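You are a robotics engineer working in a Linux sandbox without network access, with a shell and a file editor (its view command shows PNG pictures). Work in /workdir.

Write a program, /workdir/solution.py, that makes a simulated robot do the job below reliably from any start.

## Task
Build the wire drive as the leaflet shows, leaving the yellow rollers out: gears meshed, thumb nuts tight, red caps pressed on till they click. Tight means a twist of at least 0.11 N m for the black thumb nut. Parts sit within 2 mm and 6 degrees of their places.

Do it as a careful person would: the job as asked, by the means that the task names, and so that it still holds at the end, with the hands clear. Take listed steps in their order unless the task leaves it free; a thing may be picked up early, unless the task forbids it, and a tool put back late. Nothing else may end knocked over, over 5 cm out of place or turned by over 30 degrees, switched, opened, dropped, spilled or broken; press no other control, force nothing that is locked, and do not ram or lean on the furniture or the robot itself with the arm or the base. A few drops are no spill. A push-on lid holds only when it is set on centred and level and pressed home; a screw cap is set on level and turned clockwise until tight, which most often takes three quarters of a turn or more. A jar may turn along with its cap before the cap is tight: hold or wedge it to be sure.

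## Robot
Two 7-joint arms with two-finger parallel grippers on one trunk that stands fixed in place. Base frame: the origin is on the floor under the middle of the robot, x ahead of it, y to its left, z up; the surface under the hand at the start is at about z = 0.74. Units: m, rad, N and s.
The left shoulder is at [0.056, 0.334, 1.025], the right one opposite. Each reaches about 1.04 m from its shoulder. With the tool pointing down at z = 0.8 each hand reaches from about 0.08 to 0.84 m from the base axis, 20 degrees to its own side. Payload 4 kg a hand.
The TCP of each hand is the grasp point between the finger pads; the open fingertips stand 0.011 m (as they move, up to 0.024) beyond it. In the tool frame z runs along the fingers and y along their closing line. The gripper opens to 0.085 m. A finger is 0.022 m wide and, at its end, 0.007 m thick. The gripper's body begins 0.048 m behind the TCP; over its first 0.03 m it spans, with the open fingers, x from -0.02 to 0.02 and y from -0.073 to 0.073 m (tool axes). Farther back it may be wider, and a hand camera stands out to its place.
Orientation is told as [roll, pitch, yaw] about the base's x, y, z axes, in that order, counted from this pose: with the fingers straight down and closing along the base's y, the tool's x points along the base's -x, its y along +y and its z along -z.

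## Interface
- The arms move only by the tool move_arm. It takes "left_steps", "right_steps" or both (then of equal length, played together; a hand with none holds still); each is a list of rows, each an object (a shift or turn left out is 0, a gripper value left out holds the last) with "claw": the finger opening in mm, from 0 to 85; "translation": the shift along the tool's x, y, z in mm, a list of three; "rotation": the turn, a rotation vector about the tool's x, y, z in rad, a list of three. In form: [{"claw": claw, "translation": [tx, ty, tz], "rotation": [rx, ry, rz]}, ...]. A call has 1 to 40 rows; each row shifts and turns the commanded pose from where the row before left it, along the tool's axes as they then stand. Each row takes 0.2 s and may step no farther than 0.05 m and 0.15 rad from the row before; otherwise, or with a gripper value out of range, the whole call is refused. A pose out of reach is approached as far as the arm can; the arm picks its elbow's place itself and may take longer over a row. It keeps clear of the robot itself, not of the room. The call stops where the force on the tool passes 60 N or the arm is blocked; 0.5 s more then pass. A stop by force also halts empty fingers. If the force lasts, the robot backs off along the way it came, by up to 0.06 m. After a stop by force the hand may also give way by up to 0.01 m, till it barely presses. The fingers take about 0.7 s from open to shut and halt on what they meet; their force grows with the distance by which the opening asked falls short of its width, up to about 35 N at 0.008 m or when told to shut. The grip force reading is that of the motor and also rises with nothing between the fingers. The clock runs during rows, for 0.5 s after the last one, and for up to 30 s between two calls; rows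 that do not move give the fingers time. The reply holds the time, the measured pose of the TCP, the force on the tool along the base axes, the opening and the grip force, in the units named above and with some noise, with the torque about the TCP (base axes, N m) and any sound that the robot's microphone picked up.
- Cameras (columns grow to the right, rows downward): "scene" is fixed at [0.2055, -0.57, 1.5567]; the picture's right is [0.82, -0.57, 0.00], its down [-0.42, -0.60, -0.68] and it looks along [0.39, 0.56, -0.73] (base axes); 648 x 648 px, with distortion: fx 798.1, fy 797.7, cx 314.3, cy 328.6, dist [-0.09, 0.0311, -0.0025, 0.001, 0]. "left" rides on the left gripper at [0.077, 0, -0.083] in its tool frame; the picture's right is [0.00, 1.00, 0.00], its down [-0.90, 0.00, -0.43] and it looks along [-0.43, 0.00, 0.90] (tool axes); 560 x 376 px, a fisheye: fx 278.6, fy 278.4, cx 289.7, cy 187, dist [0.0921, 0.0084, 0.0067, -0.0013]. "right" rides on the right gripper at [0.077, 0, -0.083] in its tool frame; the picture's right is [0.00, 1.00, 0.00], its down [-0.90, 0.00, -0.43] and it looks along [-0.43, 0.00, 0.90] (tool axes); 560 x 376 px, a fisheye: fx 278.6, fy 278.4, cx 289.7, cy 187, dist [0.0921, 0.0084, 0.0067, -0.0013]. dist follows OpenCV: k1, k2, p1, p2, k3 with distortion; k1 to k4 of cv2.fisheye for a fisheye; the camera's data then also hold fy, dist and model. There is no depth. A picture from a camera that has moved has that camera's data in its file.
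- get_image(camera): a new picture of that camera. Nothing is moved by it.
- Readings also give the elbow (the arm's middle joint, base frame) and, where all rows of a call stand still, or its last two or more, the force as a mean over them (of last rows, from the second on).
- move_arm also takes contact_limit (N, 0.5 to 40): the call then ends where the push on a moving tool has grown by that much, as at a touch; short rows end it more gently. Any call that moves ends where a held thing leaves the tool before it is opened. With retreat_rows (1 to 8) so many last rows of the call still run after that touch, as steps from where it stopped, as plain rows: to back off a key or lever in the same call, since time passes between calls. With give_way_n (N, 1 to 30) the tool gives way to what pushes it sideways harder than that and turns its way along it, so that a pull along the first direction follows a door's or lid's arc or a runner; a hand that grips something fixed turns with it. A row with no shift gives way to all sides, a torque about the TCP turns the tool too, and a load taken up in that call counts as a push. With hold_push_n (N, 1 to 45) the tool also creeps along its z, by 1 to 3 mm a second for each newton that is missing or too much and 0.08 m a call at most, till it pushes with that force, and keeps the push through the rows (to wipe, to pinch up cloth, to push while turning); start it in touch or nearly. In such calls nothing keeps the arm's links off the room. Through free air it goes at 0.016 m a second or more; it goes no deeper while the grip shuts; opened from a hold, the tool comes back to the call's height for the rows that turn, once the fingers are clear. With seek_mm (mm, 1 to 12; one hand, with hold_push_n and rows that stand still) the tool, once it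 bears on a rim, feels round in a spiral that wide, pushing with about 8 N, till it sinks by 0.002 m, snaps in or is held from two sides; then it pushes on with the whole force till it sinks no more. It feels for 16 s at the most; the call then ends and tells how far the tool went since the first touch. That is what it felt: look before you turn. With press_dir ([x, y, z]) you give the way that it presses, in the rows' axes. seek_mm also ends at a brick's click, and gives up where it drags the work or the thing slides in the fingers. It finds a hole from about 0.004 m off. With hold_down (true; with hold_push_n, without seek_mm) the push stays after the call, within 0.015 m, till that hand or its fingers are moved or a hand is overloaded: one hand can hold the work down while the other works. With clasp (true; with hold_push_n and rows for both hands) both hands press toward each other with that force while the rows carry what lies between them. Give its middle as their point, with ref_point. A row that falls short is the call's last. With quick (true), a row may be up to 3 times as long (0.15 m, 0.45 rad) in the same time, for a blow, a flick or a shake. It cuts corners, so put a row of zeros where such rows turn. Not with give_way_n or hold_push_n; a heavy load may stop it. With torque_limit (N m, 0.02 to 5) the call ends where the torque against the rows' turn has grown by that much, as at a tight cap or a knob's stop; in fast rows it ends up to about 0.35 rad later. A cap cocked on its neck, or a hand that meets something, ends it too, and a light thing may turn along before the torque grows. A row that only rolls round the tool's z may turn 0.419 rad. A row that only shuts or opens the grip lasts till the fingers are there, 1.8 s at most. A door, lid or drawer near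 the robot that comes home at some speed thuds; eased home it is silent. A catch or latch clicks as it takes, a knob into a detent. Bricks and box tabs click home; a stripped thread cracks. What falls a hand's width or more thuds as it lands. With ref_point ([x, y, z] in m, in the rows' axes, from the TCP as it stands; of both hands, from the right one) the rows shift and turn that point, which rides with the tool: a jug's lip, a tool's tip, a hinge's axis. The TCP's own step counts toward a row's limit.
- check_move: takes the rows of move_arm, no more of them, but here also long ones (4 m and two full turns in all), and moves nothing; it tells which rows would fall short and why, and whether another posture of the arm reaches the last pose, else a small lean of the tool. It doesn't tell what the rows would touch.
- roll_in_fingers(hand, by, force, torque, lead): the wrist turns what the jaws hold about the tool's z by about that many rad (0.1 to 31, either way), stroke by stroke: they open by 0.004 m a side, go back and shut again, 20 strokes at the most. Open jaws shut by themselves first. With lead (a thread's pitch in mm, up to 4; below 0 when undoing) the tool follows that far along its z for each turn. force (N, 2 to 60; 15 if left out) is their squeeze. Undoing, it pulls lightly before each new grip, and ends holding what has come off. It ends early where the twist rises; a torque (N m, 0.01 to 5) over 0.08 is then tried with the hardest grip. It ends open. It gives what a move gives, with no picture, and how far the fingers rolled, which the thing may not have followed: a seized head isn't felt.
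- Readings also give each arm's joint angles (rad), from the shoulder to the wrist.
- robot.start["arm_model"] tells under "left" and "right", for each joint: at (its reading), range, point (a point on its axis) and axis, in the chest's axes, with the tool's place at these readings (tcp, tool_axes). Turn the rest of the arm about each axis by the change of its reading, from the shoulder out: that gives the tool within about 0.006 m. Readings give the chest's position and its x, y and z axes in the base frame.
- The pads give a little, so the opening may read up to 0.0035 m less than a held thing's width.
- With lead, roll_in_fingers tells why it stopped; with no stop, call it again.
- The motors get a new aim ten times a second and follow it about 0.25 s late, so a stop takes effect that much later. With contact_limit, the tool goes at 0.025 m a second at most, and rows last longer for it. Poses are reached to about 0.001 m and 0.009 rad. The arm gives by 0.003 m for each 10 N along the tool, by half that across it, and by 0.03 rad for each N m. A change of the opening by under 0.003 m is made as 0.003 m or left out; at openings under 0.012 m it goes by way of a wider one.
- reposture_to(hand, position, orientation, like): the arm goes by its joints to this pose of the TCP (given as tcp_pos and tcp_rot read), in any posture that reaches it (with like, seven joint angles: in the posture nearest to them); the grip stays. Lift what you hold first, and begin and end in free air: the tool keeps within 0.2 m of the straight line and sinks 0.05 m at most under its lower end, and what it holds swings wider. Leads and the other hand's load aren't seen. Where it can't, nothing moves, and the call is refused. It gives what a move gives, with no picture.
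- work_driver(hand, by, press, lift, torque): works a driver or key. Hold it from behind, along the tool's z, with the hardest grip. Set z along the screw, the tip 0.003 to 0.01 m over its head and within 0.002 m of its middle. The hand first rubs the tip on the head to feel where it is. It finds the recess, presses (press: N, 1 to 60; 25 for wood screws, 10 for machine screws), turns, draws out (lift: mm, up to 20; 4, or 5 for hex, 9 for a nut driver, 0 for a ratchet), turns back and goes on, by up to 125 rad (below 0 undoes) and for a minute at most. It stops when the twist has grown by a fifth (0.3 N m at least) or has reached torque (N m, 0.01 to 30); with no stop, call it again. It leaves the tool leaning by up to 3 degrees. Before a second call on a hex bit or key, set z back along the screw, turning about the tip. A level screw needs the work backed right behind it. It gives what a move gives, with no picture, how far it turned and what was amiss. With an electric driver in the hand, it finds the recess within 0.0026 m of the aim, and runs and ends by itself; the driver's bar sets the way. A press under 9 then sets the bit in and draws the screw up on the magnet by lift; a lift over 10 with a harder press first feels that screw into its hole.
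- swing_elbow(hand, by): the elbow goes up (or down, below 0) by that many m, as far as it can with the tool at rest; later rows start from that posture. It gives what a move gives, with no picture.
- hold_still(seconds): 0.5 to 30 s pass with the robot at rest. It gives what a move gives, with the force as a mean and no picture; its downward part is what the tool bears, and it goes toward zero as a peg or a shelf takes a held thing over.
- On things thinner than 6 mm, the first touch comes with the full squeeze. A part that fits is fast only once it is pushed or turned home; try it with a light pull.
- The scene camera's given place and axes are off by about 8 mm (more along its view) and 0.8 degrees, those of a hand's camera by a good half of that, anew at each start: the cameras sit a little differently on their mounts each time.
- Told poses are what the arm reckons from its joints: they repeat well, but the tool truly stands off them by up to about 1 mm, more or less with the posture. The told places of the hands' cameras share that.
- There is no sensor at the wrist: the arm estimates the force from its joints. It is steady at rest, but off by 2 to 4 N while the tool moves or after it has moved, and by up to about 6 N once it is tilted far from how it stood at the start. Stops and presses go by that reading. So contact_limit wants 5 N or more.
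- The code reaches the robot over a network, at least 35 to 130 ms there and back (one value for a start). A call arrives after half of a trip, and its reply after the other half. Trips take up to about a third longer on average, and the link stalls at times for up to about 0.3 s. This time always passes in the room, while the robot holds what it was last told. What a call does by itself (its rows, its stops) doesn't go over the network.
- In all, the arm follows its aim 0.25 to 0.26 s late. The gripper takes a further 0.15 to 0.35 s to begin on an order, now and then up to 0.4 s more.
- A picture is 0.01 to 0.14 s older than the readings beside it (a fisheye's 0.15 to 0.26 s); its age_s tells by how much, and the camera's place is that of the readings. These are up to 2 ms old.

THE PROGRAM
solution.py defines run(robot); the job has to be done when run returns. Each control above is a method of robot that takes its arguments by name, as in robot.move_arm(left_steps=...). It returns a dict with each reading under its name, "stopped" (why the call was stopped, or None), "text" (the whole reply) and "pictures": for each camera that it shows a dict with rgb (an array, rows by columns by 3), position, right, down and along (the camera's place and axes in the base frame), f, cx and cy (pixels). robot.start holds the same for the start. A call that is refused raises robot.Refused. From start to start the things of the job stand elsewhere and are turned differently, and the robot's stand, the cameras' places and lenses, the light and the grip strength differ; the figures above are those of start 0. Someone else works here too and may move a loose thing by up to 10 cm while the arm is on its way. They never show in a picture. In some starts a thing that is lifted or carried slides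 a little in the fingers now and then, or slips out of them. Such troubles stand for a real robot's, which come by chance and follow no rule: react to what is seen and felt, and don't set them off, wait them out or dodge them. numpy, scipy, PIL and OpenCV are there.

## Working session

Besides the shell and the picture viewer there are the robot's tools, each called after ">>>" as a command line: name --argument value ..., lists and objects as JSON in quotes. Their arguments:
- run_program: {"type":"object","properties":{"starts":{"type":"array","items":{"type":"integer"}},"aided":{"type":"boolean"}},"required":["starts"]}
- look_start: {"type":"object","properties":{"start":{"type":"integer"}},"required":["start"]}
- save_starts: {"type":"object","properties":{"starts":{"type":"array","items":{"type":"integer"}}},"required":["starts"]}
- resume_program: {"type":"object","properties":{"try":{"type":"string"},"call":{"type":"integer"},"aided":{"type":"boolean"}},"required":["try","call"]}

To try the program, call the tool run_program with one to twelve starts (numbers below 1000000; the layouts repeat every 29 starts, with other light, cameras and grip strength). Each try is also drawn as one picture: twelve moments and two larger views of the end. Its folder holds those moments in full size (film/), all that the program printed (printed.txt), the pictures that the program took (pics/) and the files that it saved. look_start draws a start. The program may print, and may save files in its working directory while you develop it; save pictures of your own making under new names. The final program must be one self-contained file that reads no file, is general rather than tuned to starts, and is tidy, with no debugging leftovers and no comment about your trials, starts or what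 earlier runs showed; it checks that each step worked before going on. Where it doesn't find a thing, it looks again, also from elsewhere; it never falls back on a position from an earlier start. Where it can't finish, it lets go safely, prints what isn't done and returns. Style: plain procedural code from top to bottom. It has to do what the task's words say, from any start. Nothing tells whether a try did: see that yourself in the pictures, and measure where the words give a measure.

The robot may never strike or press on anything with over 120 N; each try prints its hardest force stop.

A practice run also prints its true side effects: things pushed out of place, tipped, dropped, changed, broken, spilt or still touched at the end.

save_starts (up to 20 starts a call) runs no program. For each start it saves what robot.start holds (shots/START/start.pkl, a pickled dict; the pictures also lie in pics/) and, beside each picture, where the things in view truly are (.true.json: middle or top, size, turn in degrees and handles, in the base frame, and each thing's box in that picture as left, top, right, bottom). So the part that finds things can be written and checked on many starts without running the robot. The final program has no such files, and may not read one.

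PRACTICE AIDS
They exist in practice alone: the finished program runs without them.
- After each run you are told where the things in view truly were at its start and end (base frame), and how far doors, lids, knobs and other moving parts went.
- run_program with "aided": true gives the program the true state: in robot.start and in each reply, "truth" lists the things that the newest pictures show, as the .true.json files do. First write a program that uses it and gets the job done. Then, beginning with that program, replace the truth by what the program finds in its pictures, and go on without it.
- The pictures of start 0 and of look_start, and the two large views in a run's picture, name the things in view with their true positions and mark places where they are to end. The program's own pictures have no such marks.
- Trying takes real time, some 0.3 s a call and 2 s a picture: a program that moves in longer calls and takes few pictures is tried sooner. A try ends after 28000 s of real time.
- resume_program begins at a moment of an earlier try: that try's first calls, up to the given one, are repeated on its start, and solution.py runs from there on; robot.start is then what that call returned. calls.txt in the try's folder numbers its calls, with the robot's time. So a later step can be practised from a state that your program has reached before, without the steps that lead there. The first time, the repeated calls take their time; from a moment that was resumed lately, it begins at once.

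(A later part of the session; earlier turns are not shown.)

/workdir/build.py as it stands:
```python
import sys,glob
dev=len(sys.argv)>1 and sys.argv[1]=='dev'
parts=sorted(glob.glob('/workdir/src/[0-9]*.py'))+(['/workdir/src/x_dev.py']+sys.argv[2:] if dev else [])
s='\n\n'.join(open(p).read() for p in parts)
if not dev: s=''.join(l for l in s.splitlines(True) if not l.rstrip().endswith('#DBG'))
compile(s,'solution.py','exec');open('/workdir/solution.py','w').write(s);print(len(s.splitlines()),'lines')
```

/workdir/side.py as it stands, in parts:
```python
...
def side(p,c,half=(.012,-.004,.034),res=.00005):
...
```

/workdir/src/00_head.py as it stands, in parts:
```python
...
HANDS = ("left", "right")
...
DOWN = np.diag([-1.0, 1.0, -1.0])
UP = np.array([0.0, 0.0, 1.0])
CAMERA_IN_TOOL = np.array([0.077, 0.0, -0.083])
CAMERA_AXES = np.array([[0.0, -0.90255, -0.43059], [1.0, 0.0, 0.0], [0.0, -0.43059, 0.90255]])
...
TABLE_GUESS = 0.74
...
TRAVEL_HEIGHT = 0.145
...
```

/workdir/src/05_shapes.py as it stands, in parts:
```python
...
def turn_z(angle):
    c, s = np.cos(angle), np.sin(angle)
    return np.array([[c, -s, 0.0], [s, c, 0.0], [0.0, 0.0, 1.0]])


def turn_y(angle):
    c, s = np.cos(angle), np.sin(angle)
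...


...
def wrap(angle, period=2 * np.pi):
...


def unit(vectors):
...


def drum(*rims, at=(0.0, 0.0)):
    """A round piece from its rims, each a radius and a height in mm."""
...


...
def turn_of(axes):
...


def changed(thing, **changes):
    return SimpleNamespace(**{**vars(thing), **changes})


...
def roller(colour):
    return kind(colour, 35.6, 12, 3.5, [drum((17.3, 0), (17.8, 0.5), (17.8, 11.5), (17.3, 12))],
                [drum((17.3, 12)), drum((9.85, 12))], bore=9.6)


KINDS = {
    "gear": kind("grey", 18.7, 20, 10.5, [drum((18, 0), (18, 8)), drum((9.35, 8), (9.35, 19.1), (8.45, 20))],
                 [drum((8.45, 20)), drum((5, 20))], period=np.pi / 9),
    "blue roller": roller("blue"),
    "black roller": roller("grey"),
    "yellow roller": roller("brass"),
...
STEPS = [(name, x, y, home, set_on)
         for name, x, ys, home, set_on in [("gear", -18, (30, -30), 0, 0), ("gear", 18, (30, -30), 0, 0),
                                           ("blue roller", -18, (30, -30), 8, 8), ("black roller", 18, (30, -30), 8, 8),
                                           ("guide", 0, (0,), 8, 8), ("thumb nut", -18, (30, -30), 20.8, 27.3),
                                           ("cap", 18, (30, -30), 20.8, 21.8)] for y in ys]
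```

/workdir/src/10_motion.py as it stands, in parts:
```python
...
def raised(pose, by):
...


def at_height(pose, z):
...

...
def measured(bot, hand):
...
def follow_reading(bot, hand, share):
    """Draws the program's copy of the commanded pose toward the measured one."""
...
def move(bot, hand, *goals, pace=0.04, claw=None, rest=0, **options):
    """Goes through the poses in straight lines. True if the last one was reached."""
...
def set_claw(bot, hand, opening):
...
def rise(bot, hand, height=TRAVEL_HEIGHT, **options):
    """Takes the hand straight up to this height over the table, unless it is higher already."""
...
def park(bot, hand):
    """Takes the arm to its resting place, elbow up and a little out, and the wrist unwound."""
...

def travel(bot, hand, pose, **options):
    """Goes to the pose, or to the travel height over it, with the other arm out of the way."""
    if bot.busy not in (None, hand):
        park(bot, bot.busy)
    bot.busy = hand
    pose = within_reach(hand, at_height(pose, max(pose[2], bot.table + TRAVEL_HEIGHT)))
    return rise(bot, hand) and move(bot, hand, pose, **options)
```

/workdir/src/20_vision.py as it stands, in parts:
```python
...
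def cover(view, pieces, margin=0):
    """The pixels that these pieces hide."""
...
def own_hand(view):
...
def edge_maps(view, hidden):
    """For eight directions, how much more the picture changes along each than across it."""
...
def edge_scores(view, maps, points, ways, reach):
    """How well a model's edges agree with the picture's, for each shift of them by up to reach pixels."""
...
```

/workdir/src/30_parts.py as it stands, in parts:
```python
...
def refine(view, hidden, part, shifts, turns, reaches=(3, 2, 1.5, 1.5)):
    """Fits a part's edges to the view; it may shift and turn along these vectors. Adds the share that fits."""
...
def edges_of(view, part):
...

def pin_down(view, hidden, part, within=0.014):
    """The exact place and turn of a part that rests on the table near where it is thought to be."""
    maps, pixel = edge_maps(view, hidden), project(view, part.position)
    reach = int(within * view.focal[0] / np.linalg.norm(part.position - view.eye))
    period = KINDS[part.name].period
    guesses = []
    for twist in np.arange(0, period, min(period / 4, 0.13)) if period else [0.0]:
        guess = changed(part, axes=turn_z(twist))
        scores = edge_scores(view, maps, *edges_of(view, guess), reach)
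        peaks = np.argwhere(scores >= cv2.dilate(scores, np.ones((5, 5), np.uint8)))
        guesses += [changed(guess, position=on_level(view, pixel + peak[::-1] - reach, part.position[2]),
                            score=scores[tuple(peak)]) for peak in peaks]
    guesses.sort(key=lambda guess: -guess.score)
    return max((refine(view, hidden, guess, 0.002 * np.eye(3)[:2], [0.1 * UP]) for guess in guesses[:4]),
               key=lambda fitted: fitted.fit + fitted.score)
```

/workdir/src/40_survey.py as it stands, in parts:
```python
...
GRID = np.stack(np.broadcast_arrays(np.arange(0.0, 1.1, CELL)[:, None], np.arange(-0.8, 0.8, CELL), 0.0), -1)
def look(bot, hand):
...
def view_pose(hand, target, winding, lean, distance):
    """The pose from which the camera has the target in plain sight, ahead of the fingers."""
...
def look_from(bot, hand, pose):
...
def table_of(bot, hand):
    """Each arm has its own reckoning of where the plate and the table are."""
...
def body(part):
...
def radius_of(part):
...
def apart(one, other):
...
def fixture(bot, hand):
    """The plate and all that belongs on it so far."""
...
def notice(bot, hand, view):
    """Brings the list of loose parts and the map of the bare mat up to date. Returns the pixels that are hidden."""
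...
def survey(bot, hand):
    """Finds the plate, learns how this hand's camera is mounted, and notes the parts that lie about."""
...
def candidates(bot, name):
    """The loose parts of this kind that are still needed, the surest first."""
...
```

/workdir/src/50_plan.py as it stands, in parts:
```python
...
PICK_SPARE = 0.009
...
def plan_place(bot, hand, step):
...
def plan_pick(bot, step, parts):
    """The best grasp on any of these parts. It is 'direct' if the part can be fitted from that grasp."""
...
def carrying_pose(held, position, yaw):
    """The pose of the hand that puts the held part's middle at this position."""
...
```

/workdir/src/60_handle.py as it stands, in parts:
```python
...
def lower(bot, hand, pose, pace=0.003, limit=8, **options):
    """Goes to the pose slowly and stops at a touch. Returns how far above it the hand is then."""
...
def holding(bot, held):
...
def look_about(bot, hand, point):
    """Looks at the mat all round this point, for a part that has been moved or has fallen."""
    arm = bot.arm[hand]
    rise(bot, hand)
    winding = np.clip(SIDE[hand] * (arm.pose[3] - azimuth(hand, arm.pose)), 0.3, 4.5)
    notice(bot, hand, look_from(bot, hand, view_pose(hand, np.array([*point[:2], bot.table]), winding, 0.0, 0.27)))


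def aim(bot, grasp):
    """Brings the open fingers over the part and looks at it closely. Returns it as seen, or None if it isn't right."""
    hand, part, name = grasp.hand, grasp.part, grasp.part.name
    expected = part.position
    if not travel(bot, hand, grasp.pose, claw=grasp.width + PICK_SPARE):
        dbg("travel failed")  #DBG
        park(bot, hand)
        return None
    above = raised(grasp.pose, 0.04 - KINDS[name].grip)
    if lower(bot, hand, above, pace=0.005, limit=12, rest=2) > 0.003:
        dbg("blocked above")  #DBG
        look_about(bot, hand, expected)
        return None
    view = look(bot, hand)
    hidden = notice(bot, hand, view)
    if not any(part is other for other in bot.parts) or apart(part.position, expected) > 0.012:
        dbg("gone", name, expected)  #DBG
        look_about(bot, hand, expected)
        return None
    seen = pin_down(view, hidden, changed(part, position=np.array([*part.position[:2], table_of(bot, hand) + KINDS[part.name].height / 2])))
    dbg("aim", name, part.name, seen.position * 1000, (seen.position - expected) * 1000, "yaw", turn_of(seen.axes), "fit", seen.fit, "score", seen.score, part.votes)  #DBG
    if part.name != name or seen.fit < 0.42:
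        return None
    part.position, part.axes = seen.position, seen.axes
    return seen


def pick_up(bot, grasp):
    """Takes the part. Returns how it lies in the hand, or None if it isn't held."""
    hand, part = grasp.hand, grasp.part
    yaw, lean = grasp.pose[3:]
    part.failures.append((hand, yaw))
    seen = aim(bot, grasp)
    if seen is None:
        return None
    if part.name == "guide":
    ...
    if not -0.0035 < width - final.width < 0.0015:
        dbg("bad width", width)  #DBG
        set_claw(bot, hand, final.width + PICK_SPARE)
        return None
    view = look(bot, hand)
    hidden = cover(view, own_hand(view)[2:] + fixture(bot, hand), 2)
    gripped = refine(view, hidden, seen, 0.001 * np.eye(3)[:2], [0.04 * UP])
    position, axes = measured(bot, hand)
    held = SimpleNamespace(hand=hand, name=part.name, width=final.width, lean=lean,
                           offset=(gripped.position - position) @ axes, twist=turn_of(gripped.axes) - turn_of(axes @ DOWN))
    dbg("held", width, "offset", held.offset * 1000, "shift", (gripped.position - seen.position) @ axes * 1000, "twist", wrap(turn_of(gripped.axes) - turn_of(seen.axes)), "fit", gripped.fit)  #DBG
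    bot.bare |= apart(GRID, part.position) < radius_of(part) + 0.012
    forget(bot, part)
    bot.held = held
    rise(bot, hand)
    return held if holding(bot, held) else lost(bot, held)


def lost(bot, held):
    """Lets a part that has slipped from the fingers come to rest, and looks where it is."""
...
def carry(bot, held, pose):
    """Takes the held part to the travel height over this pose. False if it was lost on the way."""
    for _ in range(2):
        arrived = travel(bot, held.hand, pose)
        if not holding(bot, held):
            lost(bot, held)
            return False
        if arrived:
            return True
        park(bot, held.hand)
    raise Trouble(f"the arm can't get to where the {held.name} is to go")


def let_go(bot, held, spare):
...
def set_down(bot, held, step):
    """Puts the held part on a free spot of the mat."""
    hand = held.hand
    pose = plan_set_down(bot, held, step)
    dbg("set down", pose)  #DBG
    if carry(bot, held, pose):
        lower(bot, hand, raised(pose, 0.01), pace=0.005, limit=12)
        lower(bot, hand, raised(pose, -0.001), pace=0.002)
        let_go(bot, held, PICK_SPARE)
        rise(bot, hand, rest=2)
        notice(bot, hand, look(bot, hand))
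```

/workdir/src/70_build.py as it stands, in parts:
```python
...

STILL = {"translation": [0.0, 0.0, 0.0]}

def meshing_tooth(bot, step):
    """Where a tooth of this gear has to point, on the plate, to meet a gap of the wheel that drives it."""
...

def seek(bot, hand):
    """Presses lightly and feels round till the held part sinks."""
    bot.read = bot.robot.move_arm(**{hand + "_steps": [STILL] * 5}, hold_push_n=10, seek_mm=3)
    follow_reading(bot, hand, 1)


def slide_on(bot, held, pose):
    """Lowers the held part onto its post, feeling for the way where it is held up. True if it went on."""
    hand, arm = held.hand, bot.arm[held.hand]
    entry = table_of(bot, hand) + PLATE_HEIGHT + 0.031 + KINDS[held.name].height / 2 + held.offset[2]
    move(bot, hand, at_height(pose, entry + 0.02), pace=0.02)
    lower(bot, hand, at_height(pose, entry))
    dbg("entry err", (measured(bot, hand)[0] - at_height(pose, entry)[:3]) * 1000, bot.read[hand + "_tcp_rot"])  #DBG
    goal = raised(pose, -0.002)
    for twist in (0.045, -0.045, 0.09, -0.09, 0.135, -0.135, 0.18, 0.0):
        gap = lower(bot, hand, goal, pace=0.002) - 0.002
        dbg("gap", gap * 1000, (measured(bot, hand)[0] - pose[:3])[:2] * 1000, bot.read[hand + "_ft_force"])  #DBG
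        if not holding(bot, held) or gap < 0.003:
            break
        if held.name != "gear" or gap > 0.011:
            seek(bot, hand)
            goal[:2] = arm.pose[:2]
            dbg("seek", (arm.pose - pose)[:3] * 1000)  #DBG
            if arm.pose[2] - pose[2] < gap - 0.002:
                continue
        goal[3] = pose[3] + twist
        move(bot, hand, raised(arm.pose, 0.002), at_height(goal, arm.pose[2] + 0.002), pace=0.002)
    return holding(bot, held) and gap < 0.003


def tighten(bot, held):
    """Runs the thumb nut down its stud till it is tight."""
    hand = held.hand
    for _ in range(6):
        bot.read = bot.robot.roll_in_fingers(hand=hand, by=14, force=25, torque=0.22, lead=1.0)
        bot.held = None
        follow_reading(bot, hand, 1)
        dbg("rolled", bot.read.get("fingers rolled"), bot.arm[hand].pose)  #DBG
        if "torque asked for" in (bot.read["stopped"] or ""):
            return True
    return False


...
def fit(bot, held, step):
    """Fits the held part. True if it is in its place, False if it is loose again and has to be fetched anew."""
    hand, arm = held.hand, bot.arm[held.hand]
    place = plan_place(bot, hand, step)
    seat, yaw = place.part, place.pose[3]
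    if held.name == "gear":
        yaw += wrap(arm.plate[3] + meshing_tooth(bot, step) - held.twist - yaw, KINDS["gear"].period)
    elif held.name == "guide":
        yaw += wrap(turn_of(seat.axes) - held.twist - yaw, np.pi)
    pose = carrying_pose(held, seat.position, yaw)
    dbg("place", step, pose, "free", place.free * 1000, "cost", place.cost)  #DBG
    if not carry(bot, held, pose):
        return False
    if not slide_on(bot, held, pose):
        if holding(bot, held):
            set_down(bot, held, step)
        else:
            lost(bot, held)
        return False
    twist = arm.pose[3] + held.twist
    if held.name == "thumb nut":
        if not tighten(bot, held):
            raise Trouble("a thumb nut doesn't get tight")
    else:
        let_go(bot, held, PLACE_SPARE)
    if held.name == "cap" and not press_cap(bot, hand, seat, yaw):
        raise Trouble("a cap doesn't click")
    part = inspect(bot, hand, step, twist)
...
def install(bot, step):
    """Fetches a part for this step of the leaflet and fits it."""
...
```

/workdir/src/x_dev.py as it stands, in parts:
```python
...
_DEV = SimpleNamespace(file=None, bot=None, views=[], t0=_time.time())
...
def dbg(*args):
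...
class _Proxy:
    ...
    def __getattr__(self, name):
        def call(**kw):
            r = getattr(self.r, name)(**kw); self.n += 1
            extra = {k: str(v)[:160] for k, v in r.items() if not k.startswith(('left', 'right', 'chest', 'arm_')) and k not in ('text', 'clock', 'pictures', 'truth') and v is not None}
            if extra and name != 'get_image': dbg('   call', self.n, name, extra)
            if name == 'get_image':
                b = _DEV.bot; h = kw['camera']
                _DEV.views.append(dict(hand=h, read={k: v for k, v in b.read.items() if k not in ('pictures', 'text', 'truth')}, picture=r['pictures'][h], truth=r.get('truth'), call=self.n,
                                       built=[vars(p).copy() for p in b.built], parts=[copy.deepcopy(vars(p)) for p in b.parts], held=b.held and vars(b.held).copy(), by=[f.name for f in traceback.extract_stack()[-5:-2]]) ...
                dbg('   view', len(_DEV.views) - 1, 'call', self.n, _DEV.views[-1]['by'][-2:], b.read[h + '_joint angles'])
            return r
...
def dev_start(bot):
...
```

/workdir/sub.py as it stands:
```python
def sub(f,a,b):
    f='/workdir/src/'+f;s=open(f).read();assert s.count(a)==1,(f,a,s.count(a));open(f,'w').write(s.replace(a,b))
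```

```bash
cd /workdir && python3 - <<'E'
from sub import sub
sub('05_shapes.py','''[drum((17.3, 0), (17.8, 0.5), (17.8, 11.5), (17.3, 12))],
                [drum((17.3, 12)), drum((9.85, 12))], bore=9.6)''','''[drum((17.1, 0), (17.8, 0.7), (17.8, 11.3), (17.1, 12))],
                [drum((17.1, 12)), drum((10.3, 12))], bore=9.6)''')
sub('05_shapes.py','20.8, 27.3)','20.8, 26.5)')
sub('05_shapes.py','''def changed(''','''def tilt_of(part):
    return np.arccos(np.clip(part.axes[2, 2], -1, 1))


def changed(''')
sub('10_motion.py','''def travel(bot, hand, pose, **options):
    """Goes to the pose, or to the travel height over it, with the other arm out of the way."""''','''def travel(bot, hand, pose, height=TRAVEL_HEIGHT, **options):
    """Goes to the pose, or to this height over it, with the other arm out of the way."""''')
sub('10_motion.py','''max(pose[2], bot.table + TRAVEL_HEIGHT)))
    return rise(bot, hand) and''','''max(pose[2], bot.table + height)))
    return rise(bot, hand, height) and''')
sub('30_parts.py','''def pin_down(view, hidden, part, within=0.014):
    """The exact place and turn of a part that rests on the table near where it is thought to be."""''','''def pin_down(view, hidden, part, table, within=0.014):
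    """The exact place and turn of a part that stands on the table near where it is thought to be."""
    part = changed(part, position=np.array([*part.position[:2], table + KINDS[part.name].height / 2]))''')
s=open('src/60_handle.py').read()
a=s.index('    view = look(bot, hand)\n    hidden = notice(bot, hand, view)\n    if not any');b=s.index('def pick_up')
s=s[:a]+'''    view = look(bot, hand)
    hidden = notice(bot, hand, view)
    seen = pin_down(view, hidden, changed(part, name=name, position=expected), table_of(bot, hand))
    dbg("aim", name, part.name, seen.position * 1000, (seen.position - expected) * 1000, "yaw", turn_of(seen.axes), "fit", seen.fit, "score", seen.score, part.votes)  #DBG
    if part.name != name or seen.fit < 0.5 or seen.score < 0.17:
        look_about(bot, hand, expected)
        return None
    bot.parts = [other for other in bot.parts if apart(other.position, seen.position) > radius_of(seen)] + [part]
    part.position, part.axes = seen.position, seen.axes
    return seen


'''+s[b:]
open('src/60_handle.py','w').write(s)
sub('60_handle.py','''    held = SimpleNamespace(hand=hand, name=part.name, width=final.width, lean=lean,
                           offset=(gripped.position - position) @ axes, twist=turn_of(gripped.axes) - turn_of(axes @ DOWN))
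''','''    top = max(piece[:, 2].max() for piece in fixture(bot, hand))
    held = SimpleNamespace(hand=hand, name=part.name, width=final.width, lean=lean, fit=gripped.fit,
                           offset=(gripped.position - position) @ axes, axes=axes.T @ gripped.axes,
                           height=top - bot.table + position[2] - np.vstack(body(gripped))[:, 2].min() + 0.014)
''')
sub('60_handle.py','''    rise(bot, hand)
    return held if holding(bot, held) else lost(bot, held)
''','''    rise(bot, hand, held.height)
    return held if holding(bot, held) else lost(bot, held)


def in_fingers(bot, held):
    """Looks how the held part lies now: it may have slid along the fingers or swung about their closing line."""
    view = look(bot, held.hand)
    hidden = cover(view, own_hand(view)[2:], 2)
    maps, (position, axes) = edge_maps(view, hidden), measured(bot, held.hand)
    guesses = []
    for swing in np.arange(-0.5, 0.51, 0.125):
        for slide in np.arange(-0.002, 0.0101, 0.001):
            guess = SimpleNamespace(name=held.name, position=position + axes @ (held.offset + slide * UP),
                                    axes=axes @ turn_y(swing) @ held.axes)
            guesses.append(changed(guess, score=edge_scores(view, maps, *edges_of(view, guess), 1).max()))
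    guesses.sort(key=lambda guess: -guess.score)
    shifts, turns = (axes * [0.0004, 0.0004, 0.0015]).T, 0.05 * axes.T[1:]
    return max((refine(view, hidden, guess, shifts, turns) for guess in guesses[:4]), key=lambda part: part.fit + part.score)
''')
sub('60_handle.py','''    """Takes the held part to the travel height over this pose. False if it was lost on the way."""
    for _ in range(2):
        arrived = travel(bot, held.hand, pose)''','''    """Takes the held part over this pose, just high enough to clear the fixture. False if it was lost on the way."""
    for _ in range(2):
        arrived = travel(bot, held.hand, pose, held.height)''')
sub('60_handle.py','''    if carry(bot, held, pose):
        lower(bot, hand, raised(pose, 0.01), pace=0.005, limit=12)
        lower(bot, hand, raised(pose, -0.001), pace=0.002)
        let_go(bot, held, PICK_SPARE)
        rise(bot, hand, rest=2)
        notice(bot, hand, look(bot, hand))''','''    if not carry(bot, held, pose):
        return
    for gap, pace, limit in [(0.012, 0.005, 12), (-0.001, 0.002, 8)]:
        lower(bot, hand, raised(pose, gap), pace, limit)
        if not holding(bot, held):
            return lost(bot, held)
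    let_go(bot, held, PICK_SPARE)
    rise(bot, hand, rest=2)
    notice(bot, hand, look(bot, hand))''')
s=open('src/70_build.py').read()
a=s.index('def seek');b=s.index('def tighten')
s=s[:a]+'''def slide_on(bot, held, seat, pose):
    """Lowers the held part onto its post; a gear that lands on teeth is turned till it meshes. True if it went on."""
    hand, arm = held.hand, bot.arm[held.hand]
    lower(bot, hand, raised(arm.pose, -0.004))
    dbg("entry err", (measured(bot, hand)[0] - pose[:3]) * 1000, bot.read[hand + "_tcp_rot"])  #DBG
    goal = raised(pose, -0.002)
    for twist in (0.045, -0.045, 0.09, -0.09, 0.135, -0.135, 0.18, 0.0):
        if not holding(bot, held):
            return False
        gap = lower(bot, hand, goal, pace=0.002) - 0.002
        dbg("gap", gap * 1000, (measured(bot, hand)[0] - pose[:3])[:2] * 1000, bot.read[hand + "_ft_force"])  #DBG
        if holding(bot, held) and gap <= 0.0015: dev_check(bot, held, seat)  #DBG
        if holding(bot, held) and gap > 0.0015:
            part = in_fingers(bot, held)
            gap = part.position[2] - seat.position[2] if tilt_of(part) < 0.08 else np.inf
            dbg("in fingers", (part.position - seat.position) * 1000, "tilt", np.degrees(tilt_of(part)), part.fit, part.score)  #DBG
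        if gap < 0.002 or gap > 0.011 or held.name != "gear" or not holding(bot, held):
            break
        goal[3] = pose[3] + twist
        move(bot, hand, raised(arm.pose, 0.002), at_height(goal, arm.pose[2] + 0.002), pace=0.002)
    return holding(bot, held) and gap < 0.002


'''+s[b:]
open('src/70_build.py','w').write(s)
sub('70_build.py','''    if held.name == "gear":
        yaw += wrap(arm.plate[3] + meshing_tooth(bot, step) - held.twist - yaw, KINDS["gear"].period)
    elif held.name == "guide":
        yaw += wrap(turn_of(seat.axes) - held.twist - yaw, np.pi)
    pose = carrying_pose(held, seat.position, yaw)
''','''    twist = turn_of(DOWN @ held.axes)
    if held.name == "gear":
        yaw += wrap(arm.plate[3] + meshing_tooth(bot, step) - twist - yaw, KINDS["gear"].period)
    elif held.name == "guide":
        yaw += wrap(turn_of(seat.axes) - twist - yaw, np.pi)
    # The rollers of a pair all but touch, so the second one keeps a little to its own side.
    aside = turn_z(arm.plate[3])[:, 0] * (0.0004 if held.name == "black roller" else 0.0)
    pose = carrying_pose(held, seat.position + aside, yaw)
''')
sub('70_build.py','slide_on(bot, held, pose):\n        if','slide_on(bot, held, seat, pose):\n        if')
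sub('70_build.py','twist = arm.pose[3] + held.twist','twist += arm.pose[3]')
open('src/x_dev.py','a').write('''def dev_check(bot, held, seat):
    part = in_fingers(bot, held)
    dbg("dev in fingers", held.name, (part.position - seat.position) * 1000, "tilt", np.degrees(tilt_of(part)), part.fit, part.score)
''')
E
sed -n '/^def tighten/,$p' src/70_build.py
```

```text
def tighten(bot, held):
    """Runs the thumb nut down its stud till it is tight."""
    hand = held.hand
    for _ in range(6):
        bot.read = bot.robot.roll_in_fingers(hand=hand, by=14, force=25, torque=0.22, lead=1.0)
        bot.held = None
        follow_reading(bot, hand, 1)
        dbg("rolled", bot.read.get("fingers rolled"), bot.arm[hand].pose)  #DBG
        if "torque asked for" in (bot.read["stopped"] or ""):
            return True
    return False


def press_cap(bot, hand, seat, yaw):
    """Presses the cap with the shut fingertips till it clicks."""
    arm = bot.arm[hand]
    top = np.array([*(seat.position + UP * (KINDS["cap"].height / 2 + fingertip(0.0))), yaw, 0.0])
    move(bot, hand, at_height(arm.pose, top[2] + 0.012), raised(top, 0.012), pace=0.01)
    set_claw(bot, hand, 0.0)
    gap = lower(bot, hand, raised(top, -0.003), pace=0.002)
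    dbg("cap touch", gap * 1000 - 3)  #DBG
    for force in (30, 45, 45):
        bot.read = bot.robot.move_arm(**{hand + "_steps": [STILL] * 10}, hold_push_n=force)
        follow_reading(bot, hand, 1)
        dbg("press", force, (arm.pose - top)[:3] * 1000, bot.read[hand + "_ft_force"])  #DBG
        if "snap" in str(bot.read.get("heard")):
            return True
    return False


def inspect(bot, hand, step, twist):
    """Looks at the part on the plate. Returns it in the plate's frame if it sits in its place, or None."""
    arm, seat = bot.arm[hand], seat_of(bot, hand, step, home=True)
    seat.axes = turn_z(twist)
    move(bot, hand, at_height(arm.pose, bot.table + 0.125), pace=0.02, rest=2)
    move(bot, hand, arm.pose, claw=0.06, rest=3)
    view = look(bot, hand)
    notice(bot, hand, view)
    seen = refine(view, cover(view, own_hand(view), 2), seat, np.diag([0.0004, 0.0004, 0.002]), [0.05 * UP])
    off = seen.position - seat.position
    dbg("inspect", step, off * 1000, wrap(turn_of(seen.axes) - twist), seen.fit)  #DBG
    if seen.fit < 0.3 or np.linalg.norm(off) > 0.002:
        return None
    frame = turn_z(arm.plate[3])
    return changed(seen, position=(seat.position - arm.plate[:3]) @ frame, axes=frame.T @ seen.axes)


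def fit(bot, held, step):
    """Fits the held part. True if it is in its place, False if it is loose again and has to be fetched anew."""
    hand, arm = held.hand, bot.arm[held.hand]
    place = plan_place(bot, hand, step)
    seat, yaw = place.part, place.pose[3]
    twist = turn_of(DOWN @ held.axes)
    if held.name == "gear":
        yaw += wrap(arm.plate[3] + meshing_tooth(bot, step) - twist - yaw, KINDS["gear"].period)
    elif held.name == "guide":
        yaw += wrap(turn_of(seat.axes) - twist - yaw, np.pi)
    # The rollers of a pair all but touch, so the second one keeps a little to its own side.
    aside = turn_z(arm.plate[3])[:, 0] * (0.0004 if held.name == "black roller" else 0.0)
    pose = carrying_pose(held, seat.position + aside, yaw)
    dbg("place", step, pose, "free", place.free * 1000, "cost", place.cost)  #DBG
    if not carry(bot, held, pose):
        return False
    if not slide_on(bot, held, seat, pose):
        if holding(bot, held):
            set_down(bot, held, step)
        else:
            lost(bot, held)
        return False
    twist += arm.pose[3]
    if held.name == "thumb nut":
        if not tighten(bot, held):
            raise Trouble("a thumb nut doesn't get tight")
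    else:
        let_go(bot, held, PLACE_SPARE)
    if held.name == "cap" and not press_cap(bot, hand, seat, yaw):
        raise Trouble("a cap doesn't click")
    part = inspect(bot, hand, step, twist)
    if part is None:
        raise Trouble(f"the {held.name} doesn't sit in its place")
    bot.built.append(part)
    if held.name == "thumb nut":
        park(bot, hand)
    return True


def install(bot, step):
    """Fetches a part for this step of the leaflet and fits it."""
    name = step[0]
    for _ in range(14):
        if not candidates(bot, name):
            search(bot, name)
        grasp = plan_pick(bot, step, candidates(bot, name))
        dbg("PICK", name, grasp.hand, grasp.pose, "direct", grasp.direct, "free", grasp.free * 1000, "cost", grasp.cost)  #DBG
        held = pick_up(bot, grasp)
        if held and not grasp.direct:
            set_down(bot, held, step)
        elif held and fit(bot, held, step):
            return
    raise Trouble(f"the {name} could not be fitted")


def run(robot):
    arms = {hand: SimpleNamespace(position=np.zeros(3), axes=DOWN, pose=np.zeros(5), plate=None,
                                  mount=np.r_[CAMERA_IN_TOOL @ CAMERA_AXES, 0.0, 0.0, 0.0]) for hand in HANDS}
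    bot = SimpleNamespace(robot=robot, read=robot.start, arm=arms, table=TABLE_GUESS, busy=None, held=None,
                          parts=[], built=[], bare=np.zeros(GRID.shape[:2], bool), pinion_tooth=0.0)
    dev_start(bot)  #DBG
    try:
        for hand in HANDS:
            follow_reading(bot, hand, 1)
            park(bot, hand)
        for hand in HANDS:
            survey(bot, hand)
        dev_parts(bot)  #DBG
        for step in STEPS:
            install(bot, step)
        look_from(bot, bot.busy, view_pose(bot.busy, bot.arm[bot.busy].plate[:3], 0.5, 0.0, 0.24))
        print("The wire drive is built.")
        return
    except (Trouble, robot.Refused) as trouble:
        print(f"Stopped, as {trouble}. Not done:", ", ".join(step[0] for step in STEPS[len(bot.built):]))
        if bot.held:
            set_down(bot, bot.held, STEPS[len(bot.built)])
    if bot.busy:
        park(bot, bot.busy)
```

```bash
cd /workdir && cat > exp/drops.py <<'E'
def forced_drop(bot, held, step, rng):
    hand = held.hand; arm = bot.arm[hand]
    place = plan_place(bot, hand, step)
    pose = at_height(carrying_pose(held, place.part.position, place.pose[3]), bot.table + held.height)
    way = unit((pose - arm.pose) * [1, 1, 0, 0, 0])
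    d = 0 if rng.random() < .25 else rng.uniform(0, .07)
    move(bot, hand, pose - way * (d + .04))
    rows = [{'translation': (1000 * s * way[:3] @ arm.axes).tolist()} for s in (.04, min(d, .04))] + [{}] * (3 if d else 0)
    if d: rows[1]['claw'] = 1000 * held.width + 4
    bot.read = bot.robot.move_arm(**{hand + '_steps': rows})
    if not d: set_claw(bot, hand, held.width + .004)
    follow_reading(bot, hand, 1); bot.held = None
    bot.read = bot.robot.hold_still(seconds=2)
    return d
def drop_views(bot, hand, name, before):
    view = look_from(bot, hand, view_pose(hand, bot.arm[hand].plate[:3], .5, 0, .27)); notice(bot, hand, view)
    new = [t for t in _DEV.views[-1]['truth'] if name.split()[0] in t['name'] and name.split()[-1] in t['name'] and not any(u['name'] == t['name'] and np.linalg.norm(np.subtract(u['centre'], t['centre'])) < .003 for u in before)]
    return new
def _run(robot):
    arms = {hand: SimpleNamespace(position=np.zeros(3), axes=DOWN, pose=np.zeros(5), plate=None, mount=np.r_[CAMERA_IN_TOOL @ CAMERA_AXES, 0.0, 0.0, 0.0]) for hand in HANDS}
    bot = SimpleNamespace(robot=robot, read=robot.start, arm=arms, table=TABLE_GUESS, busy=None, held=None, parts=[], built=[], bare=np.zeros(GRID.shape[:2], bool), pinion_tooth=0.0)
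    dev_start(bot)
    rng = np.random.default_rng(int(robot.start['pictures']['scene']['rgb'].sum()))
    for hand in HANDS:
        follow_reading(bot, hand, 1); park(bot, hand)
    for hand in HANDS: survey(bot, hand)
    k = int(rng.choice(STAGES))
    for step in STEPS[:k]: install(bot, step)
    todo = {0: [0, 1, 2, 3, 9, 11], 2: [2, 3, 4, 8, 9, 11], 4: [4, 5, 6, 8, 9, 11], 6: [6, 7, 8, 9, 11, 12], 9: [9, 10, 11, 12, 9, 11]}[k]
    print('stage', k)
    for i in todo + todo[:2]:
        step = STEPS[i]; name = step[0]
        for _ in range(4):
            if not candidates(bot, name): break
            grasp = plan_pick(bot, step, candidates(bot, name)); held = pick_up(bot, grasp)
            if held and not grasp.direct: set_down(bot, held, step)
            elif held:
                before = [t for l in _DEV.views for t in l['truth']]
                d = forced_drop(bot, held, step, rng); hand = held.hand; plate = bot.arm[hand].plate[:3]
                new = drop_views(bot, hand, name, before)
                c = np.array(new[0]['centre']) if new else plate
                first = len(_DEV.views) - 1
                if not new or new[0]['tilt'] > 3 or c[2] > .76:
                    for how in [(.5, -.4, .17), (1.5, 0, .17), (2.5, 0, .17), (3.5, 0.2, .17)]: look_from(bot, hand, view_pose(hand, c, *how))
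                    bot.parts = [p for p in bot.parts if apart(p.position, c) > .025]
                line = ' '.join(map(str, [name, step[1:3], 'd %.0f' % (d * 1000), [(np.round((t['centre'] - plate) * 1000).astype(int).tolist(), t['tilt']) for t in new]]))
                print(line); dbg('DROP', first, len(_DEV.views), line, new)
                break
    park(bot, bot.busy)
STAGES = [0, 2, 4, 6, 9, 9]
E
python3 build.py dev exp/drops.py
```

```text
1324 lines
```

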